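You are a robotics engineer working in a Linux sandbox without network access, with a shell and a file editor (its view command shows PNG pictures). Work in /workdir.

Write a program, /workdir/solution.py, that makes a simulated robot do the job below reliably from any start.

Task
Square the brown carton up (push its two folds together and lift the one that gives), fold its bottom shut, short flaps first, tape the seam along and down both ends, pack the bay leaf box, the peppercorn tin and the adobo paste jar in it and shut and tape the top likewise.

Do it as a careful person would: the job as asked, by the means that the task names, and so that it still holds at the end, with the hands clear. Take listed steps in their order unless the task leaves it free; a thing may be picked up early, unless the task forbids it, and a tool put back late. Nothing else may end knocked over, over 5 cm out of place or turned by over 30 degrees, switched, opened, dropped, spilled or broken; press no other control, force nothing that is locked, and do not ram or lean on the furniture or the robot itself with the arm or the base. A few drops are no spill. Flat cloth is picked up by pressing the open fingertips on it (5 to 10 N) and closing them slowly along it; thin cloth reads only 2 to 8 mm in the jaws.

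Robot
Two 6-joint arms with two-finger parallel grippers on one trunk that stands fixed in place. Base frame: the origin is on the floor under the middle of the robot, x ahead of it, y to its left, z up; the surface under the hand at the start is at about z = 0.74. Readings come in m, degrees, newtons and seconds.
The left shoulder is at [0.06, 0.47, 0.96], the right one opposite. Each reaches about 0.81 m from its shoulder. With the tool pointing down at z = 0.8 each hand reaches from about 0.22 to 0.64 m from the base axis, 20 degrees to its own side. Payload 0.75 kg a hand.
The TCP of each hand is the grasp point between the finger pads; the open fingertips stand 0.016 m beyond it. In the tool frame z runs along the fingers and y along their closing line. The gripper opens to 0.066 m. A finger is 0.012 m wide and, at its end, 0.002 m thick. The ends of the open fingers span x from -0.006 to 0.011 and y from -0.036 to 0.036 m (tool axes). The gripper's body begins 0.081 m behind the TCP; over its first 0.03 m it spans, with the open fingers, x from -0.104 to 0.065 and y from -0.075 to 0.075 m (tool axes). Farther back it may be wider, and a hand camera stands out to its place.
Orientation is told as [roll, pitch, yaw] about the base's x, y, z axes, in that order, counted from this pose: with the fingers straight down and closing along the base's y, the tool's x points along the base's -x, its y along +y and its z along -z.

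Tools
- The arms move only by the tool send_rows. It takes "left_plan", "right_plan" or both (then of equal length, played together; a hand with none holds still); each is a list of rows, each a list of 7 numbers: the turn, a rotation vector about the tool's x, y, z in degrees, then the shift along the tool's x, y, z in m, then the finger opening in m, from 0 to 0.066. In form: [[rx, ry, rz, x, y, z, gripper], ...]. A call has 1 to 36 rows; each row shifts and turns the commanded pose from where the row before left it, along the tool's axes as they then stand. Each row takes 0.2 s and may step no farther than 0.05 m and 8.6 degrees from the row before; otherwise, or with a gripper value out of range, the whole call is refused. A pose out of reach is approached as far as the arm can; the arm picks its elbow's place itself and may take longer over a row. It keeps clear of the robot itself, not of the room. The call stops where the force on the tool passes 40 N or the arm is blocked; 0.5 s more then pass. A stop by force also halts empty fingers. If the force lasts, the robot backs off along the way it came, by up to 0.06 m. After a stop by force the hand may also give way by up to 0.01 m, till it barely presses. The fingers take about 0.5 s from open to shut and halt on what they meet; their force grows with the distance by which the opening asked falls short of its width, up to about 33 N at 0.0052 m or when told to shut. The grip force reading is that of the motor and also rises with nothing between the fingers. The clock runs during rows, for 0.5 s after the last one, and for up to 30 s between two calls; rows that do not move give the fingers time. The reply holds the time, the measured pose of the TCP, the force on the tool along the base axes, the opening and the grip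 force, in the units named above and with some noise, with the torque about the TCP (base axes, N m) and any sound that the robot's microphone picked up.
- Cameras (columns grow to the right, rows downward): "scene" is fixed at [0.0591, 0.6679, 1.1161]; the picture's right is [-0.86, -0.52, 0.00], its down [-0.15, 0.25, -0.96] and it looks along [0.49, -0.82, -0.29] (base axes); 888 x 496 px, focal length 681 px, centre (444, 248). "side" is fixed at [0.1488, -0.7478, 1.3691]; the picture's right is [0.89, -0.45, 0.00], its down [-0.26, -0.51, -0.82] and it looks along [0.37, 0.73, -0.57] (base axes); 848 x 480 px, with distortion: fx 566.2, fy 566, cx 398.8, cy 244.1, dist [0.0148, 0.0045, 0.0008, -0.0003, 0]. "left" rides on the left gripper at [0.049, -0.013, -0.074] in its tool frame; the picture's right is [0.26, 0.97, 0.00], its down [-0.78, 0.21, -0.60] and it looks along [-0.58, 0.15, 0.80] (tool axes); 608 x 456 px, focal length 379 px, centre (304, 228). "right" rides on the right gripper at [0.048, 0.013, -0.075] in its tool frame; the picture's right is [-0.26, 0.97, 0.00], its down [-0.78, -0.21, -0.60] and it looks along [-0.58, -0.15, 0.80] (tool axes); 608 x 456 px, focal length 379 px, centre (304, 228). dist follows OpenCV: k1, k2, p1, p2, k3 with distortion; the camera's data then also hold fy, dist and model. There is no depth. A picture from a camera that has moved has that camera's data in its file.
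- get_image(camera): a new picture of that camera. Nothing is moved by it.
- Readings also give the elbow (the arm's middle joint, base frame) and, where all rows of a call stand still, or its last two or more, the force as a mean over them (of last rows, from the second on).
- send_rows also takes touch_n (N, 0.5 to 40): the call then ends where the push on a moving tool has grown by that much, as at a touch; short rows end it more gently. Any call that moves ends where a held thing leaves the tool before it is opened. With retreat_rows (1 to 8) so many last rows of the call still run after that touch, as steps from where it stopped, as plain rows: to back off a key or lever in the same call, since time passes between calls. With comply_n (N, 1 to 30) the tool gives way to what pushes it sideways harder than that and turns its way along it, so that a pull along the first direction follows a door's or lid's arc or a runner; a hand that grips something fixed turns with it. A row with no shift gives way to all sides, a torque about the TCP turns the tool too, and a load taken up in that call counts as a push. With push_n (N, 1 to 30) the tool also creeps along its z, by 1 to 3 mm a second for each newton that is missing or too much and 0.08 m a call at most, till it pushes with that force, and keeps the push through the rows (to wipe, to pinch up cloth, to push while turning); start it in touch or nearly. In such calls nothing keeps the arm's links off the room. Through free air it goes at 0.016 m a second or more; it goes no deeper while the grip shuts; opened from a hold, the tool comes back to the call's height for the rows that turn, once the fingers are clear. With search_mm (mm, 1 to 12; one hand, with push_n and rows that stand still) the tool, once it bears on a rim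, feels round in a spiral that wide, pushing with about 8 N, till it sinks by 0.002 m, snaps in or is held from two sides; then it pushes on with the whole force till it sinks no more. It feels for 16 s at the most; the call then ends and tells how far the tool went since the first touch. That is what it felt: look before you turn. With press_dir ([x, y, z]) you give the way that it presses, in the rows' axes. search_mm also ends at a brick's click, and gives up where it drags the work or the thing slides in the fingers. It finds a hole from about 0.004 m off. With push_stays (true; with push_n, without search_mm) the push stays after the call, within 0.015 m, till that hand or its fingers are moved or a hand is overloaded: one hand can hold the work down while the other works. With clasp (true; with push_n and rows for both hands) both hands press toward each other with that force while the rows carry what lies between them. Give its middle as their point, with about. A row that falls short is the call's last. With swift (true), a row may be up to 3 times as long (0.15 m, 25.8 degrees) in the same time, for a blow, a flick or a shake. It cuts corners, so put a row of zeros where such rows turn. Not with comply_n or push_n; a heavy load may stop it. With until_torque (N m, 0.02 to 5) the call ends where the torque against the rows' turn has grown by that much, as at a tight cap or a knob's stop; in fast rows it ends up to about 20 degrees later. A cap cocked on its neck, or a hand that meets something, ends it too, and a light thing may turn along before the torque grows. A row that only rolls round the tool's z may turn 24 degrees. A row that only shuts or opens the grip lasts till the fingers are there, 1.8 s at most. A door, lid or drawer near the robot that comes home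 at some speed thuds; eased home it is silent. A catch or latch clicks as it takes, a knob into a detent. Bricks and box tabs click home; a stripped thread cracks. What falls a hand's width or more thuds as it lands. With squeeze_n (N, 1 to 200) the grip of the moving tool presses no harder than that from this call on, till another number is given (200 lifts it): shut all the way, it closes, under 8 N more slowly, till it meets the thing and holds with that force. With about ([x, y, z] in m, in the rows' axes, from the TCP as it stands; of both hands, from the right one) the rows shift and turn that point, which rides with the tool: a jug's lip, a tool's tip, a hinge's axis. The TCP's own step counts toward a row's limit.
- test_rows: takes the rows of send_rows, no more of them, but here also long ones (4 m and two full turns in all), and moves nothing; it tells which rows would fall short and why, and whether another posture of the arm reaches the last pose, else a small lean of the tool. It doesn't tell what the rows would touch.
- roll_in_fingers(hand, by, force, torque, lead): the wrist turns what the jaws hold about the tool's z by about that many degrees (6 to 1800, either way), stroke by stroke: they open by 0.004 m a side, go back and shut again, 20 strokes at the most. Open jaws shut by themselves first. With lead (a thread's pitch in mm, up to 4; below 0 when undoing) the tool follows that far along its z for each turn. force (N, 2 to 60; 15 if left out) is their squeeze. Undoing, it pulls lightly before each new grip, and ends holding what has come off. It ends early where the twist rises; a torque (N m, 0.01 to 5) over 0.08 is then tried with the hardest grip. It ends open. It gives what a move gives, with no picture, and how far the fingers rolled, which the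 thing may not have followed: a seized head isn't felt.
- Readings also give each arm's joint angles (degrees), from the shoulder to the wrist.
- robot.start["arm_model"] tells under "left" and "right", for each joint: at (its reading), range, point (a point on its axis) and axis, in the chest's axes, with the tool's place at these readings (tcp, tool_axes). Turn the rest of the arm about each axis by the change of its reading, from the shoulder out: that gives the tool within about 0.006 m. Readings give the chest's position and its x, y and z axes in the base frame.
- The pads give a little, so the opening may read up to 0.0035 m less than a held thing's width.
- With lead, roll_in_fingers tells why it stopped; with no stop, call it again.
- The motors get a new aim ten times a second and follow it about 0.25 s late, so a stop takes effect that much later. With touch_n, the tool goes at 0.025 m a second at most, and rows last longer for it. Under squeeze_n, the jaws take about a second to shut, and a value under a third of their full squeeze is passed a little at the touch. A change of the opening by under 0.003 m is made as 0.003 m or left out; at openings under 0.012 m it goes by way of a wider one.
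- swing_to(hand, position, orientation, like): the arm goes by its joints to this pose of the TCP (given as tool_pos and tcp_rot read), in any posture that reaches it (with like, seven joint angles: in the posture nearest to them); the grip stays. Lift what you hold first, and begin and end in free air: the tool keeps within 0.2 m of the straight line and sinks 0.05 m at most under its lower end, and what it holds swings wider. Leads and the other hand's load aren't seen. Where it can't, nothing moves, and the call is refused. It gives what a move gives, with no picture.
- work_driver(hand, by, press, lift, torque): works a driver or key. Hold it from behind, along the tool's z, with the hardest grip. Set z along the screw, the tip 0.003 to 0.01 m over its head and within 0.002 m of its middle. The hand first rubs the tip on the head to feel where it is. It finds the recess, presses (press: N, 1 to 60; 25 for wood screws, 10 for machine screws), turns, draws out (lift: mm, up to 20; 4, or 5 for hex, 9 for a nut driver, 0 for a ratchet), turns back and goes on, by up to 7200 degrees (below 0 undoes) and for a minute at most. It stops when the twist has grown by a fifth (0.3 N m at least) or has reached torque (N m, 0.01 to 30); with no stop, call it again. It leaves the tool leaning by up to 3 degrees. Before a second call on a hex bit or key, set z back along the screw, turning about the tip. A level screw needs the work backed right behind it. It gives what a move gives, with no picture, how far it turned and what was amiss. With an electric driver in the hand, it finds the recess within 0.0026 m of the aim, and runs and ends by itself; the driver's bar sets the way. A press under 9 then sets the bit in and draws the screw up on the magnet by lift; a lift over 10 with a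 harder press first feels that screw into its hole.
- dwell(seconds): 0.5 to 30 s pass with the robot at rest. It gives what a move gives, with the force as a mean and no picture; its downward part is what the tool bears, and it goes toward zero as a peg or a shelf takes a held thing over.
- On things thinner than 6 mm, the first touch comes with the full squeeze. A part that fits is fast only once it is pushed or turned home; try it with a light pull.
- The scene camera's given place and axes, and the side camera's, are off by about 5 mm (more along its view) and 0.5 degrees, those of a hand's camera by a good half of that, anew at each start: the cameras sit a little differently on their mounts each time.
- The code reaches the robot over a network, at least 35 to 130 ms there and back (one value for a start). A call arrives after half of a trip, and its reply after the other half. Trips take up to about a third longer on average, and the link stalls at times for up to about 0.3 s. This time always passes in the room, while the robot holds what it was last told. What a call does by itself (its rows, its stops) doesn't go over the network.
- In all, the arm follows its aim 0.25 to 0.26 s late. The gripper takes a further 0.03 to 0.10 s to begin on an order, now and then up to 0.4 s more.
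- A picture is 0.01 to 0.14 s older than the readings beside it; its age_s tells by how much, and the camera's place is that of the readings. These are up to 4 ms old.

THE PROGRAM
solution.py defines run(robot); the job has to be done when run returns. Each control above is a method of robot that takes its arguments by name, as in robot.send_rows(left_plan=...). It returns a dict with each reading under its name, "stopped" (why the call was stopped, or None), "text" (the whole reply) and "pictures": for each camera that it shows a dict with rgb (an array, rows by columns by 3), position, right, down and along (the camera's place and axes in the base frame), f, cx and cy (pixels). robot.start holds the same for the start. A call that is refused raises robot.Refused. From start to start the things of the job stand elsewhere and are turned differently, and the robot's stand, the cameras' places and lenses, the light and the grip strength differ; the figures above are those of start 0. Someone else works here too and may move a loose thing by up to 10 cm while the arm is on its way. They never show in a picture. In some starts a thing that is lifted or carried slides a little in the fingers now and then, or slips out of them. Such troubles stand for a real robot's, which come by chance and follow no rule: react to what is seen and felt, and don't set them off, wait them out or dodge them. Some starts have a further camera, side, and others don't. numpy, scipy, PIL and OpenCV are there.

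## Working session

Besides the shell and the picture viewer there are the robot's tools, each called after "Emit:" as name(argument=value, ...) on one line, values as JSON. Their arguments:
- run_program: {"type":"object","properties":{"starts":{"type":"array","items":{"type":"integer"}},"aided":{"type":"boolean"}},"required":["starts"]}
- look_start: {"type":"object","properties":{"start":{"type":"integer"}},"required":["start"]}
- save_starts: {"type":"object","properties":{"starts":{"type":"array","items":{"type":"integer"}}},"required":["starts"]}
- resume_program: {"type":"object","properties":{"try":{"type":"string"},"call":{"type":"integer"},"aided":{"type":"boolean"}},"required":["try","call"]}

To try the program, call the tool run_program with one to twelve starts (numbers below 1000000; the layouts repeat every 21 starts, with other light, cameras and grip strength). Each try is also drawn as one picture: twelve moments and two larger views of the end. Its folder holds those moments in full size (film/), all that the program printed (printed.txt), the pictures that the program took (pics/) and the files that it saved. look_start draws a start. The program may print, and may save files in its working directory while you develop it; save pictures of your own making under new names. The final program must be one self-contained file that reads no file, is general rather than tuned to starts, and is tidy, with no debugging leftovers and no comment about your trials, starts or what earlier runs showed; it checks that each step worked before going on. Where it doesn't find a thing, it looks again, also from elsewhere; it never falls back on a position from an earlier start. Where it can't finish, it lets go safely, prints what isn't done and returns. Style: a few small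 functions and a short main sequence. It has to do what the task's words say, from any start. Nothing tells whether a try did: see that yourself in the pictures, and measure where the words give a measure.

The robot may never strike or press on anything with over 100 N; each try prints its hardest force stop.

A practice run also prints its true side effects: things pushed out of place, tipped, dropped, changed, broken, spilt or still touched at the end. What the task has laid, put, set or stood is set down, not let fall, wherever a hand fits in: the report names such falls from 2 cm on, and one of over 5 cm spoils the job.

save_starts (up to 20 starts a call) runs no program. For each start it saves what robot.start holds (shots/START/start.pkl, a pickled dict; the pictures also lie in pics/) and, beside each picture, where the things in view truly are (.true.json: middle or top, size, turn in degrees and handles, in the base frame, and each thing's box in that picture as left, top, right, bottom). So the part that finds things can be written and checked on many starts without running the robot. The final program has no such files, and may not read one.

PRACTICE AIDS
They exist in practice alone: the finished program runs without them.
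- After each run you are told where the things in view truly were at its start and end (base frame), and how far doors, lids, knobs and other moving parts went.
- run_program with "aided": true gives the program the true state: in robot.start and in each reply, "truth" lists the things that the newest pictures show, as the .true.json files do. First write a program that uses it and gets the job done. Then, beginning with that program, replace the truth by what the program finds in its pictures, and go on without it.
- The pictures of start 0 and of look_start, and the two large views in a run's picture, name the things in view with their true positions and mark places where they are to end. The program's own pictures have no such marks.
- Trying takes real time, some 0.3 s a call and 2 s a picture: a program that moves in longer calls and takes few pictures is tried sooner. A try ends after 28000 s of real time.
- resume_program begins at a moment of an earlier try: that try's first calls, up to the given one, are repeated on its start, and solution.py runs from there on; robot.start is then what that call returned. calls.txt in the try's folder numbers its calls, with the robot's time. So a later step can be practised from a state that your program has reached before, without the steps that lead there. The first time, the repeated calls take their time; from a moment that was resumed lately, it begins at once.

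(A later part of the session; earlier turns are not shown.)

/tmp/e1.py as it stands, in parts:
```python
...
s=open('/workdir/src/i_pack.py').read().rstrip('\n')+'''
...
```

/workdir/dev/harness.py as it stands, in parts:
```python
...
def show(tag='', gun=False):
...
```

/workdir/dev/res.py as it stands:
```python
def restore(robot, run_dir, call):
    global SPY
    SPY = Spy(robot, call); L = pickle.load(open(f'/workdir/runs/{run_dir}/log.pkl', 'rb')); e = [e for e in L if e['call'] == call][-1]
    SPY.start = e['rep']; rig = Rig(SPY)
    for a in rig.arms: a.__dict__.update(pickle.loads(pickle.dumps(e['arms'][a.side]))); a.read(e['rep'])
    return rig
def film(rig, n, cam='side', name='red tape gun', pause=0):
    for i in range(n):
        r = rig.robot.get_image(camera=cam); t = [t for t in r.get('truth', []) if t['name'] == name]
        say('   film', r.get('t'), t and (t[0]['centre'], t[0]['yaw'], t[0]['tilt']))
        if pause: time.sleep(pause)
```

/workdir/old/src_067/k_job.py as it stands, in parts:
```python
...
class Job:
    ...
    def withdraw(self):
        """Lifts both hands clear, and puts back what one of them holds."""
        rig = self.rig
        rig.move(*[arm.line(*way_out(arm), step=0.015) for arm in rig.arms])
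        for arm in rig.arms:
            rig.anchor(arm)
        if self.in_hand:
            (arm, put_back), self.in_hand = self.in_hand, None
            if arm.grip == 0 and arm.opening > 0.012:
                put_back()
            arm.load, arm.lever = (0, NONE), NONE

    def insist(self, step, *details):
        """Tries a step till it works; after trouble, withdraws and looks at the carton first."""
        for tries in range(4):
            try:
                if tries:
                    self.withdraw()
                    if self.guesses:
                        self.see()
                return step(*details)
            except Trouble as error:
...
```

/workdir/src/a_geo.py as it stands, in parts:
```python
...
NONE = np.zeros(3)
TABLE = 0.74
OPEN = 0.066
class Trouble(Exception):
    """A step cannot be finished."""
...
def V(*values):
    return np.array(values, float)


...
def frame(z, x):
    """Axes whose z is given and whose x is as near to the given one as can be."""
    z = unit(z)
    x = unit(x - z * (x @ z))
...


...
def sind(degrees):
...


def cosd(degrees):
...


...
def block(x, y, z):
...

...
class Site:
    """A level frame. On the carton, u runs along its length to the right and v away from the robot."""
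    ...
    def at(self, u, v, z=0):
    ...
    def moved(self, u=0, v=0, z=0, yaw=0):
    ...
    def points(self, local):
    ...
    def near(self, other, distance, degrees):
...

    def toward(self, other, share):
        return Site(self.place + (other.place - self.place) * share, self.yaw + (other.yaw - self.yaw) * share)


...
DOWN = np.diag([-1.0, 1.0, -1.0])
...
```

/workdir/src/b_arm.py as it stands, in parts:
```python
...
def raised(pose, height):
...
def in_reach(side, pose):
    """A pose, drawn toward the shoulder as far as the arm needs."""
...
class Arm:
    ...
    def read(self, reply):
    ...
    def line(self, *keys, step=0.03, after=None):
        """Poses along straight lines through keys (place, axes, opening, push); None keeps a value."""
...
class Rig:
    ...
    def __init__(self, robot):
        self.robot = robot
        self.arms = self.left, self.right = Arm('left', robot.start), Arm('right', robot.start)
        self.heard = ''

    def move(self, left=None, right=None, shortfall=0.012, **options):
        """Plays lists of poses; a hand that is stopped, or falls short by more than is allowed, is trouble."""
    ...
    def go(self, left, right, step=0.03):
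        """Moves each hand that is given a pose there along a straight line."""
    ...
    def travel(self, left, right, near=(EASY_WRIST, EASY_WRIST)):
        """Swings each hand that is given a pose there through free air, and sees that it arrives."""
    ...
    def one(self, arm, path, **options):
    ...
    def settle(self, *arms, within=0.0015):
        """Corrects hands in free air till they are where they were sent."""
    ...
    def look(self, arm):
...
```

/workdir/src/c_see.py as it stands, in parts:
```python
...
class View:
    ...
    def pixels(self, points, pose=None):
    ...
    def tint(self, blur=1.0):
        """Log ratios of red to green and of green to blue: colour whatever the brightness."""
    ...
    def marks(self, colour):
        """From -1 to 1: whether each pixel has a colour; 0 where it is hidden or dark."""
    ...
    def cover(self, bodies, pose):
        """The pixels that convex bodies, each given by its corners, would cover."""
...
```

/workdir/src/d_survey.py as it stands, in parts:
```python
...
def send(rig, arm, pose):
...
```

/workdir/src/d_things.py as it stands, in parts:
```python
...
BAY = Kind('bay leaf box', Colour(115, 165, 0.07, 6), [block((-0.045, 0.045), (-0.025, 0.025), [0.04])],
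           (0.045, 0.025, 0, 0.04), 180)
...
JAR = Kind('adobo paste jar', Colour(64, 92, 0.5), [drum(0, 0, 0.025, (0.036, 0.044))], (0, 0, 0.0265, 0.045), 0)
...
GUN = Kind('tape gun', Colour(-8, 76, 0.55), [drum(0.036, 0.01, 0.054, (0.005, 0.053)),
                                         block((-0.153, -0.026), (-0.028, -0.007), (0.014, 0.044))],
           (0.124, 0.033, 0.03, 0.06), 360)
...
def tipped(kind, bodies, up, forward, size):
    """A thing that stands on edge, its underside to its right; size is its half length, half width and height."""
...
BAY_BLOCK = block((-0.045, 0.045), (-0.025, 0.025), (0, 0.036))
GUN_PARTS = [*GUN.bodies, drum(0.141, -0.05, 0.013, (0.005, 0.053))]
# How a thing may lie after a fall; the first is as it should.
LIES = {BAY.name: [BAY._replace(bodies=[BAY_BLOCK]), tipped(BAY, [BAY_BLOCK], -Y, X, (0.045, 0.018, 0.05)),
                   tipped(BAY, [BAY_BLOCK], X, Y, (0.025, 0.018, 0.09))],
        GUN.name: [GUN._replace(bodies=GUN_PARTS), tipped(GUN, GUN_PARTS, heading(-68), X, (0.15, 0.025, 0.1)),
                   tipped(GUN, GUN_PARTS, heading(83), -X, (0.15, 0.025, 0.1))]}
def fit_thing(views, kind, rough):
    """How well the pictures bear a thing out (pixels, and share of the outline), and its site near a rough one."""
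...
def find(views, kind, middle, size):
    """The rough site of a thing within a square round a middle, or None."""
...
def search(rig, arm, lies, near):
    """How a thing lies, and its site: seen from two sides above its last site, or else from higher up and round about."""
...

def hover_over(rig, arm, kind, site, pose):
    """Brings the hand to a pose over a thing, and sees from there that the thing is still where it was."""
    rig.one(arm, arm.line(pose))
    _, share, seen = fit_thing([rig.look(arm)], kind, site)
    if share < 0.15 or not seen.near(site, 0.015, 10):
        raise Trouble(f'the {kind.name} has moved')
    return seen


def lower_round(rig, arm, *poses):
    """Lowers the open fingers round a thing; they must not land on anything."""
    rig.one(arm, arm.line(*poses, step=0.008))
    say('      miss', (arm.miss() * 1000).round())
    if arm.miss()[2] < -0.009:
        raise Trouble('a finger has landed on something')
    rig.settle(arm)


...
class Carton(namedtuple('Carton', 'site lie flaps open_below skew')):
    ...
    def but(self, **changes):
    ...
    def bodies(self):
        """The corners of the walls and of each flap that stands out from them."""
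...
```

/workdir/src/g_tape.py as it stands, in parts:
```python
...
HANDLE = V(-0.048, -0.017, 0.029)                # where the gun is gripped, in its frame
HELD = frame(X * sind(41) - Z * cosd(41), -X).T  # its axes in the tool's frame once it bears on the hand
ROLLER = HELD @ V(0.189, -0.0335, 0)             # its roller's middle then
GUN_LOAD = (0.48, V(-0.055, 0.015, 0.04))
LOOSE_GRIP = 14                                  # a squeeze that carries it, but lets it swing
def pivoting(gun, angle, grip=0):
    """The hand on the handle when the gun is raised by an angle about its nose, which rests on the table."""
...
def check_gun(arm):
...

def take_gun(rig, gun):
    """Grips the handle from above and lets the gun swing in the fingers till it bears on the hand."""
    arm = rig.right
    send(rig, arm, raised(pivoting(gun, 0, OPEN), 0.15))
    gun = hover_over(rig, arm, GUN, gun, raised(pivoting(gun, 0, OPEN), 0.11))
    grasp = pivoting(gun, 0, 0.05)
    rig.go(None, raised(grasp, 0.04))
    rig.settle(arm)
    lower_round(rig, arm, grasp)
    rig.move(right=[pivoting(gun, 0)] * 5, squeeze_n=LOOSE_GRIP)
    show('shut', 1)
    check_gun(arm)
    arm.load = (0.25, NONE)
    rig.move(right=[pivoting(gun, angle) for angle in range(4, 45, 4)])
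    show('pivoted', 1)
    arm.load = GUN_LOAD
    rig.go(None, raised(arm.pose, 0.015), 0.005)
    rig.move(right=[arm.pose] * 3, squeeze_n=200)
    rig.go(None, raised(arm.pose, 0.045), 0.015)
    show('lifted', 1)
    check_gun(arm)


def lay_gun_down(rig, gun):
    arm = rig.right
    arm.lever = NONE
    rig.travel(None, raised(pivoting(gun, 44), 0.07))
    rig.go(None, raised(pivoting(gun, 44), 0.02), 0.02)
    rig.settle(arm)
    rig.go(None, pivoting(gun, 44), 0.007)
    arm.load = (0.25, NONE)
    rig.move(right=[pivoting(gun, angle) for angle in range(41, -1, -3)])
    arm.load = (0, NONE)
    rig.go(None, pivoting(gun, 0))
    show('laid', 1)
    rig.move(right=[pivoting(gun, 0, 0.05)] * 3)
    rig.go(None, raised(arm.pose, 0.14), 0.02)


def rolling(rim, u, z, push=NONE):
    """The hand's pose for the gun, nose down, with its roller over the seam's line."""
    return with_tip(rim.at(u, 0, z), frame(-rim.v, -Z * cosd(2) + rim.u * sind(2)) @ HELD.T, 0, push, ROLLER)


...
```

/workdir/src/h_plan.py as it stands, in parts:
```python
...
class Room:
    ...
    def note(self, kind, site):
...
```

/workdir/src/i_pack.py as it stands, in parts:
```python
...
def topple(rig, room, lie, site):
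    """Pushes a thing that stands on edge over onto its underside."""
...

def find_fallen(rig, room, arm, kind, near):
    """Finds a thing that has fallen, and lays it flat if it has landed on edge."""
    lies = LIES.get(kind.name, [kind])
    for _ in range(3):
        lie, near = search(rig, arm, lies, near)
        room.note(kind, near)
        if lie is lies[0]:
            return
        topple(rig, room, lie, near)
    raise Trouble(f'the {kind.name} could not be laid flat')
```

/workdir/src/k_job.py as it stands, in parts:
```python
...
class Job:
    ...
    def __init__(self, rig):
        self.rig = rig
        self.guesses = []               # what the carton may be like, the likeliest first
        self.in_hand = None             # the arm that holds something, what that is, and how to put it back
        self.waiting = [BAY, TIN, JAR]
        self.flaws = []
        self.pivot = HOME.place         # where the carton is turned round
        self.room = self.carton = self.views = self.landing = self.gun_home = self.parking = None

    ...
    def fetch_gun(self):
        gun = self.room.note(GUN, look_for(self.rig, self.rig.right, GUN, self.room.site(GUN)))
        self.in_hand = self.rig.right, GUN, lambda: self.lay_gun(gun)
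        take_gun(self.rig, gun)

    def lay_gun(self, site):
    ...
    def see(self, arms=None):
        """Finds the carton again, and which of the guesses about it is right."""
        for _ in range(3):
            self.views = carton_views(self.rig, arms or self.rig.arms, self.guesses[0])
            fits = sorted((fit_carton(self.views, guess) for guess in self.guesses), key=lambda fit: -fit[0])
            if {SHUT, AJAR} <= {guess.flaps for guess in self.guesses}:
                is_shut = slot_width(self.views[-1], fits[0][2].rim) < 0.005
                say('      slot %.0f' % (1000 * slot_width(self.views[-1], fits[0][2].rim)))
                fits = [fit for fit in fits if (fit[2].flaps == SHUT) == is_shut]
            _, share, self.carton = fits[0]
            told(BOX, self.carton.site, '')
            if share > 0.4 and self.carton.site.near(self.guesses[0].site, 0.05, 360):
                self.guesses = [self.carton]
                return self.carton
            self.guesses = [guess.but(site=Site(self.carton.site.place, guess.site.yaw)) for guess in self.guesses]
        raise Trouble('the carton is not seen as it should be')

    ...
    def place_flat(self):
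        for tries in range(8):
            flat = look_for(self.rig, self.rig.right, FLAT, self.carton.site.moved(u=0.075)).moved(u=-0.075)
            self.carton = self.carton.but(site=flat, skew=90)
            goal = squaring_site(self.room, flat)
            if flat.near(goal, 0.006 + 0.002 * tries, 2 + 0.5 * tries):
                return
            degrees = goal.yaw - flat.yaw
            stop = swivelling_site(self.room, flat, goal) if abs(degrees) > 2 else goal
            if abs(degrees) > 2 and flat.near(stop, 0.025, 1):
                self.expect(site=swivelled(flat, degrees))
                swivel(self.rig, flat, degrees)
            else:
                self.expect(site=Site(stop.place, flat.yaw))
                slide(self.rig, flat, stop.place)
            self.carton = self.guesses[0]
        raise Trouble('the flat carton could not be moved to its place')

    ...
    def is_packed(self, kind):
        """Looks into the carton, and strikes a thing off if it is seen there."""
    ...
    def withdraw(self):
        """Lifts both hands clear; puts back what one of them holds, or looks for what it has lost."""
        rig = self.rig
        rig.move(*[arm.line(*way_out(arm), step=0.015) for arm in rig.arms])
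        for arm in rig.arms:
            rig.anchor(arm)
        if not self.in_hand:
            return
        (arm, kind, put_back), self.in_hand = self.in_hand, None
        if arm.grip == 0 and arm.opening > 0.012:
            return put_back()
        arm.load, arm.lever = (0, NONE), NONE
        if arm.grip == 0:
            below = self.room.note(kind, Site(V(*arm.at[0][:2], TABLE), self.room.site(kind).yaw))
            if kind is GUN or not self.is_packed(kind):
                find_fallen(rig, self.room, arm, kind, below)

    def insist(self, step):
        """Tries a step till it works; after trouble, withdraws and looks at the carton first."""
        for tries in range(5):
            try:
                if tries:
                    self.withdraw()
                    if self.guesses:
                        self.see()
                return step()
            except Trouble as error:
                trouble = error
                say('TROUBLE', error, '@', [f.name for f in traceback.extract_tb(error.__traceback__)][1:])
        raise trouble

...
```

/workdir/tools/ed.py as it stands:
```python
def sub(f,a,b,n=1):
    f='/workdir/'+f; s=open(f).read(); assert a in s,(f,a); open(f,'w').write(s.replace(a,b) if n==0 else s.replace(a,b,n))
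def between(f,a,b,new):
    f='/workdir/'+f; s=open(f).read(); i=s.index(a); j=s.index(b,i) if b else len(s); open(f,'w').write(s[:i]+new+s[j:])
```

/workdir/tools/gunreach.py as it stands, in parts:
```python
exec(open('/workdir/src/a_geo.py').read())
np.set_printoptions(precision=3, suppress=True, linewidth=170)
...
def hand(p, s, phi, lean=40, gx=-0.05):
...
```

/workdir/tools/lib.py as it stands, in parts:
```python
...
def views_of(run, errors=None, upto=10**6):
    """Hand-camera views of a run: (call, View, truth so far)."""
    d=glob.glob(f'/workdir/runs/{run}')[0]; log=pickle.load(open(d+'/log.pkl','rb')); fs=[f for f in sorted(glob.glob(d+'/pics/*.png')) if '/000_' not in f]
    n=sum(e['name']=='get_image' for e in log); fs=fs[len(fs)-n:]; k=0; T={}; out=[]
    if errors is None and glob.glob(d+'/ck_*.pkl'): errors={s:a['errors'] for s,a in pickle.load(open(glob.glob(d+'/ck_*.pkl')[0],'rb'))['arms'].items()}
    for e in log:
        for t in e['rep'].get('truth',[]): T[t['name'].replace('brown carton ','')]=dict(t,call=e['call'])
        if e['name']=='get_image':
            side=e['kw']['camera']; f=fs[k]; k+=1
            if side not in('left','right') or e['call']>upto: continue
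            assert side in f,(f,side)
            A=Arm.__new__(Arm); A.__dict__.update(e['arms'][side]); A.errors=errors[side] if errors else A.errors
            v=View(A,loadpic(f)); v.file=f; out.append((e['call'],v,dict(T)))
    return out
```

```bash
cd /workdir && sed -n 178,200p src/c_see.py; cat > /tmp/h.py <<'E'
exec(open('/workdir/tools/lib.py').read())
told=say=lambda *a,**k:None
ims=[]
for c,v,T in views_of('074_start419',upto=352):
    if c in(349,351):
        t=T['bay leaf box']; s=Site(V(0.654,0.179,TABLE),-82); im=v.rgb.astype(np.uint8).copy(); m=v.marks(BAY.colour)
        for b,col in ((BAY.bodies,(255,0,0)),([BAY_BLOCK],(255,255,0))):
            cs,_=cv2.findContours(v.cover([s.points(x) for x in b],v.pose),0,1); cv2.drawContours(im,cs,-1,col,1)
        ims.append(np.hstack([im,np.dstack([((m+1)*127).astype(np.uint8)]*3)]))
cv2.imwrite('/workdir/view/m.png',cv2.resize(np.vstack(ims)[...,::-1],None,fx=.75,fy=.75))
E
python3 /tmp/h.py
```

```text
        parts = bodies(x)
        return sum(cv2.sumElems(cv2.copyTo(image, view.cover(parts, pose)))[0]
                   for view, pose, image in zip(views, poses, marks))

    def misses(x):
        corners = np.vstack(bodies(x))
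        return np.concatenate([((mixes @ view.pixels(corners, pose) - found) * normals).sum(1)
                               for view, pose, (mixes, found, normals) in zip(views, poses, edges)])

    x = climb(overlap, x, doubt / 2 * ((np.arange(len(x)) < 3) | (doubt > 10)))
    for reach in (14, 8, 4, 3):
        edges, count = [], 0
        for view, image in zip(views, marks):
            mixes, normals = outline(view, bodies(x))
            found, clear = find_edges(view, image, mixes @ view.pixels(np.vstack(bodies(x))), normals, reach, 0.4)
            edges.append((mixes[clear], found[clear], normals[clear]))
            count += len(mixes)
        scaled = least_squares(lambda y: np.r_[misses(guess + y * doubt), 3 * y], (x - guess) / (doubt + 1e-9),
                               loss='soft_l1' if reach > 5 else 'cauchy', f_scale=1.5, xtol=1e-3, ftol=1e-4).x
        x = guess + scaled * doubt
    return x, (np.abs(misses(x)) < 2.5).sum() / max(count, 20), overlap(x)
```

View /workdir/view/m.png

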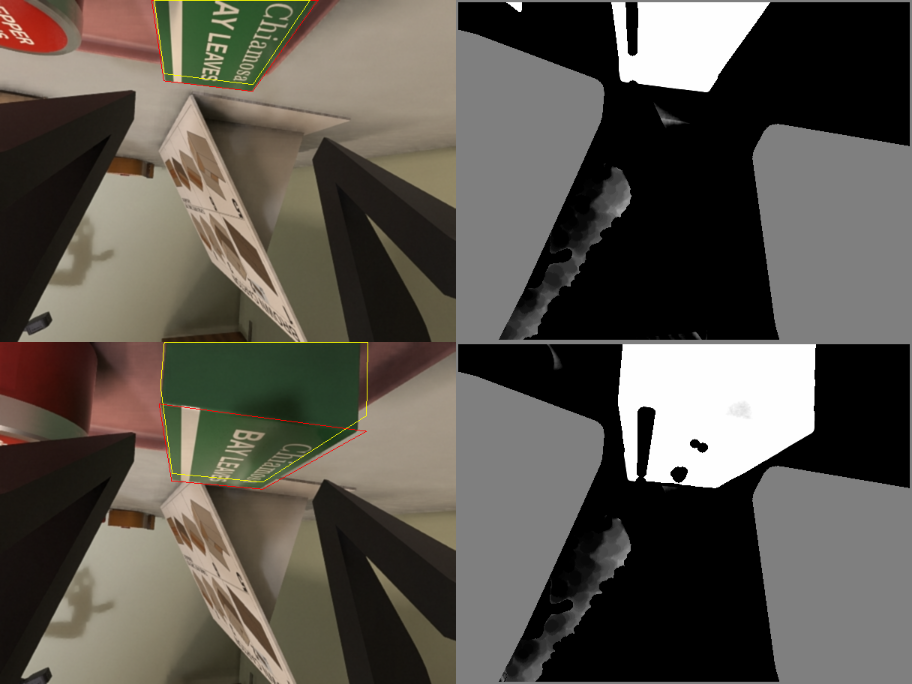

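```bash
cd /workdir && cat > /tmp/h.py <<'E'
exec(open('/workdir/tools/lib.py').read())
told=say=lambda *a,**k:None
import re
FULL=BAY._replace(bodies=[block((-0.045, 0.045), (-0.025, 0.025), (0.006,0.04))])
for s in eval(sys.argv[1]):
    log=open(f'/workdir/runs/074_start{s}/log.txt').read()
    m=re.search(r'CHECKPOINT stand (\d+)',log); e=re.search(r'CHECKPOINT pack3 (\d+)',log)
    if not m: continue
    out=[]; last=None
    for c,v,T in views_of(f'074_start{s}',upto=int(e.group(1)) if e else 380):
        t=T.get('bay leaf box')
        if c<int(m.group(1)) or not t or t['call']!=c or t['centre'][1]<-0.03 or t['centre'][2]>.765: continue
        p=v.arm.at[0]; d=np.linalg.norm(p-t['centre'])
        if d>.11 or v.arm.opening<.06: continue
        site=Site(V(*t['centre'][:2],TABLE),t['yaw']); r=[]
        for k in (BAY,FULL):
            px,sh,f=fit_thing([v],k,site); r.append('%d/%d/%.0f %.2f'%(*((f.place-site.place)[:2]*1000).round(),f.yaw-site.yaw,sh))
        out.append(f'{c}{v.arm.side[0]} z{(p[2]-t["centre"][2])*1000:.0f} T {r[0]} B {r[1]}')
    print(s,*out,sep='\n    ')
E
python3 /tmp/h.py "[412,413,414,415]" > /tmp/a.txt & python3 /tmp/h.py "[416,417,419,421,422]" > /tmp/b.txt; wait; cat /tmp/a.txt /tmp/b.txt
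```

```text
416
    400r z69 T -9/0/-0 0.69 B -9/0/-0 0.69
    402r z38 T -8/0/-1 0.54 B -8/0/-1 0.54
417
    386l z70 T -4/2/2 0.93 B -4/2/2 0.93
    388l z41 T -4/1/2 0.82 B -4/1/2 0.82
    413r z71 T -2/0/0 0.66 B -2/0/0 0.66
    415r z42 T -4/0/0 0.73 B -4/0/0 0.73
419
    349l z69 T 9/-3/1 0.75 B 9/-3/1 0.75
    351l z38 T 6/22/14 0.31 B 10/-6/-0 0.51
    365l z71 T 8/-2/-0 0.66 B 8/-2/-0 0.66
    367l z39 T 8/17/14 0.09 B 10/-6/-0 0.53
421
    374l z71 T -7/8/3 0.84 B -7/8/3 0.85
    376l z41 T -4/9/1 0.47 B -4/8/2 0.68
    397r z74 T -10/4/1 0.74 B -10/4/1 0.74
    399r z44 T -12/3/1 0.76 B -12/3/1 0.76
422
    380l z68 T 2/2/1 0.63 B 2/2/1 0.63
    382l z39 T 1/2/2 0.49 B 1/1/-1 0.60
    403r z77 T -2/-4/-0 0.74 B -2/-4/-0 0.74
    405r z47 T -5/-5/-1 0.68 B -5/-5/-1 0.68Traceback (most recent call last):
  File "/tmp/h.py", line 10, in <module>
    for c,v,T in views_of(f'074_start{s}',upto=int(e.group(1)) if e else 380):
                 ~~~~~~~~^^^^^^^^^^^^^^^^^^^^^^^^^^^^^^^^^^^^^^^^^^^^^^^^^^^^
  File "<string>", line 43, in views_of
AssertionError: ('/workdir/runs/074_start412/pics/1021_left.png', 'right')
```

```bash
cd /workdir && sed -i "s|fs=\[f for f in sorted(glob.glob(d+'/pics/\*.png')) if|fs=[f for f in sorted(glob.glob(d+'/pics/*.png'),key=lambda f:int(f.split('/')[-1].split('_')[0])) if|" tools/lib.py && for s in 412 413 422; do grep -B3 -A4 "has moved" runs/074_start$s/log.txt | grep -E "saw (bay|pep|ado)|TROUBLE" | cut -c1-110; done; grep -h -E "saw (pep|ado).*views 1" runs/074_*/log.txt | awk '{for(i=1;i<=NF;i++) if($i=="share") print $(i+1)}' | sort | head -12 | tr '\n' ' '
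cat > /tmp/h.py <<'E'
exec(open('/workdir/tools/lib.py').read())
told=say=lambda *a,**k:None
import re
FULL=BAY._replace(bodies=[block((-0.045, 0.045), (-0.025, 0.025), (0.004,0.04))])
for s in eval(sys.argv[1]):
    log=open(f'/workdir/runs/074_start{s}/log.txt').read(); n=int(re.search(r'CHECKPOINT survey (\d+)',log).group(1))
    vs=views_of(f'074_start{s}',upto=n); views=[v for c,v,T in vs[-6:-4]]; t=vs[-1][2]['bay leaf box']; site=Site(V(*t['centre'][:2],TABLE),t['yaw']); r=[]
    for k in (BAY,FULL):
        px,sh,f=fit_thing(views,k,find(views,k,site.place,.2)); r.append('%d/%d/%.1f %.2f'%(*((f.place-site.place)[:2]*1000).round(),(f.yaw-site.yaw+90)%180-90,sh))
    print(s,*r,sep=' | ')
E
echo; python3 /tmp/h.py "range(411,423)"
```

```text
      saw bay leaf box [0.331 0.067] -125.2 err [ 1 -5] -0.2  share 0.72 views 2 h 0.04 px 7796
      saw bay leaf box [0.328 0.064] -125.2 err [-7  0] -0.2  share 0.73 views 1 h 0.04 px 16805
      saw bay leaf box [0.337 0.002] -146.8 err [-43   4] -21.8  share 0.17 views 1 h 0.04 px 11821
TROUBLE the bay leaf box has moved @ ['<lambda>', 'pack', 'pack_one', 'pick', 'hover_over']
      saw bay leaf box [ 0.38  -0.006] -124.8 err [ 0 -4] 0.2  share 0.75 views 2 h 0.04 px 13539
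      saw adobo paste jar [0.328 0.065] -180.0 err [-2 -4]   share 0.55 views 2 h 0.045 px -200
      saw adobo paste jar [0.327 0.065] -180.0 err [-3 -4]   share 0.93 views 1 h 0.045 px 15225
      saw adobo paste jar [0.321 0.057] -180.0 err [ -9 -12]   share 0.14 views 1 h 0.045 px 23493
TROUBLE the adobo paste jar has moved @ ['<lambda>', 'pack', 'pack_one', 'pick', 'hover_over']
      saw adobo paste jar [0.328 0.065] -180.0 err [-2 -4]   share 0.55 views 2 h 0.045 px -139
      saw bay leaf box [0.302 0.045] -75.8 err [-2 -3] -0.8  share 0.79 views 2 h 0.04 px 7506
      saw bay leaf box [0.322 0.02 ] -75.0 err [-3 -5] -1.0  share 0.77 views 1 h 0.04 px 7021
TROUBLE the bay leaf box has moved @ ['<lambda>', 'pack', 'pack_one', 'pick', 'hover_over']
      saw bay leaf box [0.323 0.022] -75.0 err [-2 -3] -1.0  share 0.88 views 2 h 0.04 px 10065
      saw peppercorn tin [0.509 0.268] -180.0 err [4 1]   share 1.00 views 2 h 0.045 px 2972
      saw peppercorn tin [0.528 0.282] -180.0 err [-21 -12]   share 0.64 views 1 h 0.045 px 2908
TROUBLE the peppercorn tin has moved @ ['<lambda>', 'pack', 'pack_one', 'pick', 'hover_over']
      saw peppercorn tin [0.558 0.298] -180.0 err [4 1]   share 1.00 views 2 h 0.045 px 3207
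0.14 0.24 0.25 0.32 0.34 0.36 0.45 0.54 0.60 0.60 0.61 0.61 
411 | 0/1/0.5 0.91 | 0/0/0.3 0.68
412 | -2/-3/-0.1 0.90 | 1/-2/0.2 0.68
413 | 0/-2/-0.9 0.93 | -2/-3/-1.5 0.57
414 | -4/2/-0.3 0.72 | -2/-1/-2.6 0.44
415 | 2/7/0.7 0.98 | 1/7/1.1 0.61
416 | -6/1/-0.1 0.89 | -6/1/0.1 0.66
417 | -4/2/0.0 0.82 | -4/1/0.4 0.77
418 | 0/-3/-0.8 0.82 | 2/-7/-0.4 0.34
419 | 9/-1/-0.6 0.91 | 9/-3/-0.1 0.59
420 | -3/2/-0.1 0.93 | 0/0/-8.9 0.36
421 | -6/9/1.0 0.90 | -5/10/1.5 0.62
422 | 3/3/-0.1 0.91 | 3/3/-0.7 0.63
```

```bash
cd /workdir && grep -h -E "saw ado.*views 2" runs/07[234]_*/log.txt | awk '{for(i=1;i<=NF;i++) if($i=="share") print $(i+1) "/" $NF}' | sort | head -14 | tr '\n' ' '; cat > /tmp/h.py <<'E'
exec(open('/workdir/tools/lib.py').read())
told=say=lambda *a,**k:None
import re
ims=[]; n=0
for c,v,T in views_of('074_start412',upto=640):
    t=T.get('adobo paste jar')
    if c>500 and t and t['call']==c and abs(t['centre'][0]-.33)<.01 and abs(t['centre'][1]-.067)<.01 and n<4:
        n+=1; s=Site(V(*t['centre'][:2],TABLE),0); u=v.pixels(s.at(0,0,.04)).astype(int); im=v.rgb.astype(np.uint8).copy(); m=v.marks(JAR.colour)
        r=int(np.linalg.norm(v.pixels(s.at(0,.05,.04))-u)); sl=np.s_[max(0,u[1]-r):u[1]+r,max(0,u[0]-r):u[0]+r]
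        cv=v.cover([s.points(JAR.bodies[0])],v.pose)>0; tt=(v.tint()-v.arm.grey)[cv]; print(c,v.arm.grey,np.percentile(np.degrees(np.arctan2(tt[:,1],tt[:,0])),[10,50,90]),np.percentile(np.linalg.norm(tt,axis=1),[10,50,90]))
        ims.append(np.vstack([cv2.resize(im[sl],(240,240)),cv2.resize(np.dstack([((m+1)*127).astype(np.uint8)]*3)[sl],(240,240))]))
cv2.imwrite('/workdir/view/m.png',np.hstack(ims)[...,::-1])
E
echo; python3 /tmp/h.py
```

```text
0.35/2 0.40/-1218 0.47/2 0.47/2 0.48/-520 0.48/2 0.48/2 0.49/2 0.50/-369 0.50/-518 0.50/2 0.50/2 0.50/2 0.51/-620 
595 [0.075 0.105] [ 48.651   62.2807 122.557 ] [0.0597 0.1725 0.3543]
597 [0.075 0.105] [69.869  72.479  73.7012] [0.4185 0.95   1.0598]
600 [0.075 0.105] [66.3473 72.1039 74.5766] [0.4364 0.8799 1.1316]
602 [0.075 0.105] [69.1604 73.5016 75.4125] [0.4976 1.0221 1.2054]
```

View /workdir/view/m.png

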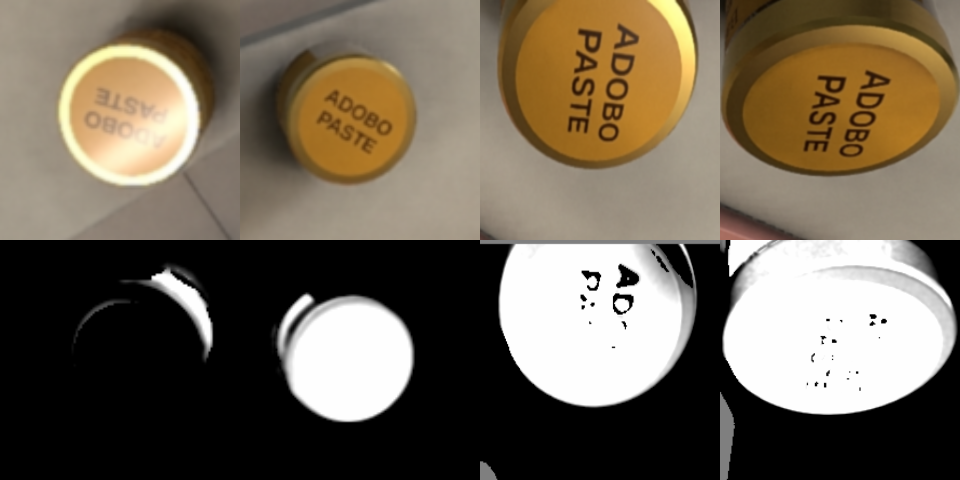

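```bash
cd /workdir && cp -r src old/src_074 && python3 - <<'E'
exec(open('tools/ed.py').read())
# hover: a doubt that proved false is not raised again
between('src/d_things.py','def hover_over(','def lower_round(','''def hover_over(rig, arm, kind, site, pose):
    """Brings the hand to a pose over a thing, and sees from there that the thing is still where it was."""
    rig.one(arm, arm.line(pose))
    _, share, seen = fit_thing([rig.look(arm)], kind, site)
    if share > 0.15 and seen.near(site, 0.015, 10):
        return seen
    if rig.doubted and site.near(rig.doubted, 0.006, 360):      # a second look found it there, so glare hides it
        return site
    rig.doubted = site
    raise Trouble(f'the {kind.name} has moved')


''')
sub('src/b_arm.py',"        self.heard = ''\n","        self.heard = ''\n        self.doubted = None             # where a thing was last missed from close by\n")
sub('src/d_things.py','''        GUN.name: [GUN._replace(bodies=GUN_PARTS), tipped(''','''        GUN.name: [GUN._replace(bodies=GUN_PARTS), GUN_UPSIDE_DOWN, tipped(''')
sub('src/d_things.py','''# How a thing may lie after a fall''','''GUN_UPSIDE_DOWN = GUN._replace(bodies=[body * V(1, -1, 1) for body in GUN_PARTS])
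# How a thing may lie after a fall''')
sub('src/a_geo.py','''    def toward(self, other, share):''','''    def facing(self, yaw):
        """This site, or else the same turned end for end, whichever is nearer to a yaw."""
        return Site(self.place, yaw + (self.yaw - yaw + 90) % 180 - 90)

    def toward(self, other, share):''')
sub('src/k_job.py','''            _, share, self.carton = fits[0]
''','''            _, share, best = fits[0]
            self.carton = best.but(site=best.site.facing(np.mean([guess.site.yaw for guess in self.guesses])))
''')
between('src/g_tape.py','def take_gun(','    show(\'shut\', 1)','''def take_gun(rig, gun):
    """Grips the handle from above and lets the gun swing in the fingers till it bears on the hand."""
    arm = rig.right
    send(rig, arm, in_reach('right', raised(pivoting(gun, 0, OPEN), 0.15)))
    gun = hover_over(rig, arm, GUN, gun, in_reach('right', raised(pivoting(gun, 0, OPEN), 0.11)))
    grasp, lifted = pivoting(gun, 0, 0.05), raised(pivoting(gun, 44), 0.06)
    nearer = Site(gun.place + in_reach('right', lifted)[0] - lifted[0], gun.yaw)
    rig.go(None, raised(grasp, 0.04))
    rig.settle(arm)
    lower_round(rig, arm, grasp)
    rig.move(right=[pivoting(gun, 0)] * 5, squeeze_n=LOOSE_GRIP)
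''')
sub('src/g_tape.py','[pivoting(gun, angle) for angle in range(4, 45, 4)]','[pivoting(gun.toward(nearer, angle / 44), angle) for angle in range(4, 45, 4)]')
sub('src/g_tape.py','def rolling(rim,','''def turn_gun_over(rig, fallen):
    """Lifts the gun, which lies upside down, by the end of its handle, and lays it down to the other side."""
    arm = rig.right
    grasp = fallen.points(BUTT * V(1, -1, 1)), fallen.moved(yaw=180).axes @ DOWN, 0.05, NONE
    send(rig, arm, in_reach('right', raised(grasp, 0.13)))
    rig.go(None, raised(grasp, 0.04))
    rig.settle(arm)
    lower_round(rig, arm, grasp)
    rig.move(right=[(*grasp[:2], 0, NONE)] * 5, squeeze_n=LOOSE_GRIP)
    check_gun(arm)
    arm.load = (0.25, NONE)
    rig.go(None, in_reach('right', raised(arm.pose, 0.3)), 0.012)
    show('hanging', 1)
    arm.load = (GUN_LOAD[0], NONE)
    arc = [(GUN_REST.points(BUTT + V(0.285 * max(0, 0.7 - cosd(angle)), 0, 0.26 * sind(angle))), DOWN, 0, NONE)
           for angle in range(90, -1, -3)]
    rig.travel(None, raised(arc[0], 0.04))
    check_gun(arm)
    rig.go(None, arc[0], 0.008)
    show('standing', 1)
    arm.load = (0.25, NONE)
    rig.move(right=arc)
    let_go_of_gun(rig)
    return GUN_REST


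def rolling(rim,''')
sub('src/g_tape.py','''    arm.load = (0, NONE)
    rig.go(None, pivoting(gun, 0))
    show('laid', 1)
    rig.move(right=[pivoting(gun, 0, 0.05)] * 3)
    rig.go(None, raised(arm.pose, 0.14), 0.02)
''','''    rig.go(None, pivoting(gun, 0))
    let_go_of_gun(rig)
''')
sub('src/g_tape.py','def lay_gun_down(','''def let_go_of_gun(rig):
    arm = rig.right
    arm.load = (0, NONE)
    rig.go(None, arm.pose)
    show('laid', 1)
    rig.move(right=[(*arm.goal, 0.05, NONE)] * 3)
    rig.go(None, raised(arm.pose, 0.14), 0.02)


def lay_gun_down(''')
sub('src/g_tape.py','''[pivoting(gun, angle) for angle in range(41, -1, -3)])
    rig.go(None, pivoting(gun, 0))
''','''[pivoting(gun, angle) for angle in range(42, -1, -3)])
''')
sub('src/g_tape.py','''HELD = frame(''','''BUTT = V(-0.138, -0.017, 0.029)                  # and where, to turn it over
GUN_REST = Site(V(0.44, -0.62, TABLE), 0)        # where it is laid then
HELD = frame(''')
between('src/i_pack.py','def find_fallen(',None,'''def find_fallen(rig, room, arm, kind):
    """Finds a thing that has fallen, and lays it as it should lie."""
    lies = LIES.get(kind.name, [kind])
    room.note(kind, search(rig, arm, lies, room.site(kind))[1])
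    for _ in range(4):
        lie, site = search(rig, arm, lies, room.site(kind))
        room.note(kind, site)
        if lie is lies[0]:
            return
        if lie is GUN_UPSIDE_DOWN:
            room.note(kind, turn_gun_over(rig, site))
        else:
            topple(rig, room, lie, site)
    raise Trouble(f'the {kind.name} could not be laid flat')
''')
between('src/k_job.py','        if not self.in_hand:\n','    def insist(','''        if self.in_hand:
            arm, kind, put_back = self.in_hand
            if arm.grip == 0 and arm.opening > 0.012:
                put_back()
            elif arm.grip == 0:
                self.lost = arm, kind
                self.room.note(kind, Site(V(*arm.at[0][:2], TABLE), self.room.site(kind).yaw))
            arm.load, arm.lever, self.in_hand = (0, NONE), NONE, None
        if self.lost:
            arm, kind = self.lost
            if kind is GUN or not self.is_packed(kind):
                find_fallen(rig, self.room, arm, kind)
            self.lost = None

''')
sub('src/k_job.py',"        self.waiting = [BAY","        self.lost = None                # the arm that has lost something, and what\n        self.waiting = [BAY")
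sub('src/k_job.py',"lambda: self.lay_gun(gun)","lambda: self.lay_gun(self.parking)")
sub('src/k_job.py',"for tries in range(5):","for tries in range(8):")
E
sed -n 20,62p src/g_tape.py
```

```text
def take_gun(rig, gun):
    """Grips the handle from above and lets the gun swing in the fingers till it bears on the hand."""
    arm = rig.right
    send(rig, arm, in_reach('right', raised(pivoting(gun, 0, OPEN), 0.15)))
    gun = hover_over(rig, arm, GUN, gun, in_reach('right', raised(pivoting(gun, 0, OPEN), 0.11)))
    grasp, lifted = pivoting(gun, 0, 0.05), raised(pivoting(gun, 44), 0.06)
    nearer = Site(gun.place + in_reach('right', lifted)[0] - lifted[0], gun.yaw)
    rig.go(None, raised(grasp, 0.04))
    rig.settle(arm)
    lower_round(rig, arm, grasp)
    rig.move(right=[pivoting(gun, 0)] * 5, squeeze_n=LOOSE_GRIP)
    show('shut', 1)
    check_gun(arm)
    arm.load = (0.25, NONE)
    rig.move(right=[pivoting(gun.toward(nearer, angle / 44), angle) for angle in range(4, 45, 4)])
    show('pivoted', 1)
    arm.load = GUN_LOAD
    rig.go(None, raised(arm.pose, 0.015), 0.005)
    rig.move(right=[arm.pose] * 3, squeeze_n=200)
    rig.go(None, raised(arm.pose, 0.045), 0.015)
    show('lifted', 1)
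    check_gun(arm)


def let_go_of_gun(rig):
    arm = rig.right
    arm.load = (0, NONE)
    rig.go(None, arm.pose)
    show('laid', 1)
    rig.move(right=[(*arm.goal, 0.05, NONE)] * 3)
    rig.go(None, raised(arm.pose, 0.14), 0.02)


def lay_gun_down(rig, gun):
    arm = rig.right
    arm.lever = NONE
    rig.travel(None, raised(pivoting(gun, 44), 0.07))
    rig.go(None, raised(pivoting(gun, 44), 0.02), 0.02)
    rig.settle(arm)
    rig.go(None, pivoting(gun, 44), 0.007)
    arm.load = (0.25, NONE)
```

```bash
cd /workdir && ls && wc -l src/*.py && cat mk.sh mkt.sh && ls runs | tail -20
```

```text
calib1.pkl
dev
dry
last
lg
lq
mk.sh
mkt.sh
old
pics
runs
shots
solution.py
src
start0
tm
tools
view
   200 src/a_geo.py
   250 src/b_arm.py
   279 src/c_see.py
    42 src/d_survey.py
   187 src/d_things.py
   210 src/e_carton.py
   139 src/f_flaps.py
   154 src/g_tape.py
   171 src/h_plan.py
   176 src/i_pack.py
   289 src/k_job.py
    33 src/z_main.py
  2130 total
#!/bin/sh
# dev build; STOP=name from the environment
cd /workdir; { cat src/[a-z]_*.py dev/h2.py; echo "STOP = '$STOP'"; } > solution.py; python3 -c "import ast;ast.parse(open('solution.py').read())"
#!/bin/sh
cd /workdir; { cat src/[a-z]_*.py dev/h2.py dev/res.py dev/$1; echo "STOP = '$STOP'"; } > solution.py; python3 -c "import ast;ast.parse(open('solution.py').read())"
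073_start405
073_start406
073_start407
073_start408
073_start409
073_start410
074_start411
074_start412
074_start413
074_start414
074_start415
074_start416
074_start417
074_start418
074_start419
074_start420
074_start421
074_start422
075_start411
076_start411
```

```bash
cd /workdir && cat src/g_tape.py
```

```text
# ---------------------------------------------------------------- taping

HANDLE = V(-0.048, -0.017, 0.029)                # where the gun is gripped, in its frame
BUTT = V(-0.138, -0.017, 0.029)                  # and where, to turn it over
GUN_REST = Site(V(0.44, -0.62, TABLE), 0)        # where it is laid then
HELD = frame(X * sind(41) - Z * cosd(41), -X).T  # its axes in the tool's frame once it bears on the hand
ROLLER = HELD @ V(0.189, -0.0335, 0)             # its roller's middle then
GUN_LOAD = (0.48, V(-0.055, 0.015, 0.04))
LOOSE_GRIP = 14                                  # a squeeze that carries it, but lets it swing


def pivoting(gun, angle, grip=0):
    """The hand on the handle when the gun is raised by an angle about its nose, which rests on the table."""
    return gun.points(HANDLE + V(1 - cosd(angle), 0, sind(angle)) * 0.19), gun.axes @ DOWN, grip, NONE


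def check_gun(arm):
    if not 0.017 < arm.opening < 0.029:
        raise Trouble('the tape gun is not in the fingers')


def take_gun(rig, gun):
    """Grips the handle from above and lets the gun swing in the fingers till it bears on the hand."""
    arm = rig.right
    send(rig, arm, in_reach('right', raised(pivoting(gun, 0, OPEN), 0.15)))
    gun = hover_over(rig, arm, GUN, gun, in_reach('right', raised(pivoting(gun, 0, OPEN), 0.11)))
    grasp, lifted = pivoting(gun, 0, 0.05), raised(pivoting(gun, 44), 0.06)
    nearer = Site(gun.place + in_reach('right', lifted)[0] - lifted[0], gun.yaw)
    rig.go(None, raised(grasp, 0.04))
    rig.settle(arm)
    lower_round(rig, arm, grasp)
    rig.move(right=[pivoting(gun, 0)] * 5, squeeze_n=LOOSE_GRIP)
    show('shut', 1)
    check_gun(arm)
    arm.load = (0.25, NONE)
    rig.move(right=[pivoting(gun.toward(nearer, angle / 44), angle) for angle in range(4, 45, 4)])
    show('pivoted', 1)
    arm.load = GUN_LOAD
    rig.go(None, raised(arm.pose, 0.015), 0.005)
    rig.move(right=[arm.pose] * 3, squeeze_n=200)
    rig.go(None, raised(arm.pose, 0.045), 0.015)
    show('lifted', 1)
    check_gun(arm)


def let_go_of_gun(rig):
    arm = rig.right
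    arm.load = (0, NONE)
    rig.go(None, arm.pose)
    show('laid', 1)
    rig.move(right=[(*arm.goal, 0.05, NONE)] * 3)
    rig.go(None, raised(arm.pose, 0.14), 0.02)


def lay_gun_down(rig, gun):
    arm = rig.right
    arm.lever = NONE
    rig.travel(None, raised(pivoting(gun, 44), 0.07))
    rig.go(None, raised(pivoting(gun, 44), 0.02), 0.02)
    rig.settle(arm)
    rig.go(None, pivoting(gun, 44), 0.007)
    arm.load = (0.25, NONE)
    rig.move(right=[pivoting(gun, angle) for angle in range(42, -1, -3)])
    let_go_of_gun(rig)


def turn_gun_over(rig, fallen):
    """Lifts the gun, which lies upside down, by the end of its handle, and lays it down to the other side."""
    arm = rig.right
    grasp = fallen.points(BUTT * V(1, -1, 1)), fallen.moved(yaw=180).axes @ DOWN, 0.05, NONE
    send(rig, arm, in_reach('right', raised(grasp, 0.13)))
    rig.go(None, raised(grasp, 0.04))
    rig.settle(arm)
    lower_round(rig, arm, grasp)
    rig.move(right=[(*grasp[:2], 0, NONE)] * 5, squeeze_n=LOOSE_GRIP)
    check_gun(arm)
    arm.load = (0.25, NONE)
    rig.go(None, in_reach('right', raised(arm.pose, 0.3)), 0.012)
    show('hanging', 1)
    arm.load = (GUN_LOAD[0], NONE)
    arc = [(GUN_REST.points(BUTT + V(0.285 * max(0, 0.7 - cosd(angle)), 0, 0.26 * sind(angle))), DOWN, 0, NONE)
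           for angle in range(90, -1, -3)]
    rig.travel(None, raised(arc[0], 0.04))
    check_gun(arm)
    rig.go(None, arc[0], 0.008)
    show('standing', 1)
    arm.load = (0.25, NONE)
    rig.move(right=arc)
    let_go_of_gun(rig)
    return GUN_REST


def rolling(rim, u, z, push=NONE):
    """The hand's pose for the gun, nose down, with its roller over the seam's line."""
    return with_tip(rim.at(u, 0, z), frame(-rim.v, -Z * cosd(2) + rim.u * sind(2)) @ HELD.T, 0, push, ROLLER)


def press_on_wall(rig, rim, z):
    """Presses the roller on the right end wall till it bears; returns how far in that is, and whether tape came off."""
    u, ripped = 0.122, False
    rig.go(None, rolling(rim, 0.131, z), 0.005)
    for _ in range(3):
        rig.go(None, rolling(rim, u, z, -9 * rim.u), 0.005)
        ripped |= 'rip' in rig.heard
        slack = u - (rig.right.point(ROLLER) - rim.place) @ rim.u
        show(f'wall {u:.3f} slack {slack:.3f} {ripped}', 1)
        if slack < 0.009:
            break
        u -= min(0.008, slack - 0.005)
    return u, ripped


def tape_half(rig, seam):
    """Rolls tape up the right end wall and along the seam to past its middle."""
    arm = rig.right
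    arm.lever = ROLLER
    rig.travel(None, rolling(seam, 0.2, 0.04))
    show('nose down', 1)
    for aside in (0.003, 0.013, -0.009):         # the gun hangs a little differently each time
        rim = seam.moved(v=aside)
        rig.go(None, rolling(rim, 0.145, -0.034), 0.02)
        rig.settle(arm)
        u, ripped = press_on_wall(rig, rim, -0.034)
        if ripped:
            break
        rig.go(None, rolling(rim, 0.138, -0.034), 0.006)
    else:
        raise Trouble('the tape does not stick')
    rig.go(None, rolling(rim, u, -0.008, Z - 9 * rim.u), 0.004)
    show('up', 1)
    rig.go(None, rolling(rim, 0.138, -0.008), 0.006)
    at = lambda *where: rolling(rim.moved(v=-0.006), *where)
    rig.move(right=arm.line(at(0.136, 0.033), at(0.093, 0.033), step=0.02))
    rig.settle(arm)
    rig.move(right=arm.line(at(0.093, 0.021), at(0.093, 0.02, -6 * Z), step=0.005))
    show('top', 1)
    rig.go(None, at(-0.02, 0.02, -rim.u - 6 * Z), 0.006)
    show('rolled', 1)
    rig.move(right=arm.line(at(-0.02, 0.036), at(0.02, 0.07), at(0.2, 0.07), step=0.015))
    show('off', 1)


def take_hold(rig, rim):
    arm = rig.left
    rig.travel(raised(holding(rim), 0.08), None)
    rig.go(raised(holding(rim), 0.015), None)
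    rig.settle(arm)
    rig.go(holding(rim), None, 0.005)


def let_go(rig, rim):
    rig.move(left=rig.left.line(raised(holding(rim), 0), raised(holding(rim.moved(u=-0.06)), 0.08), step=0.015))
```

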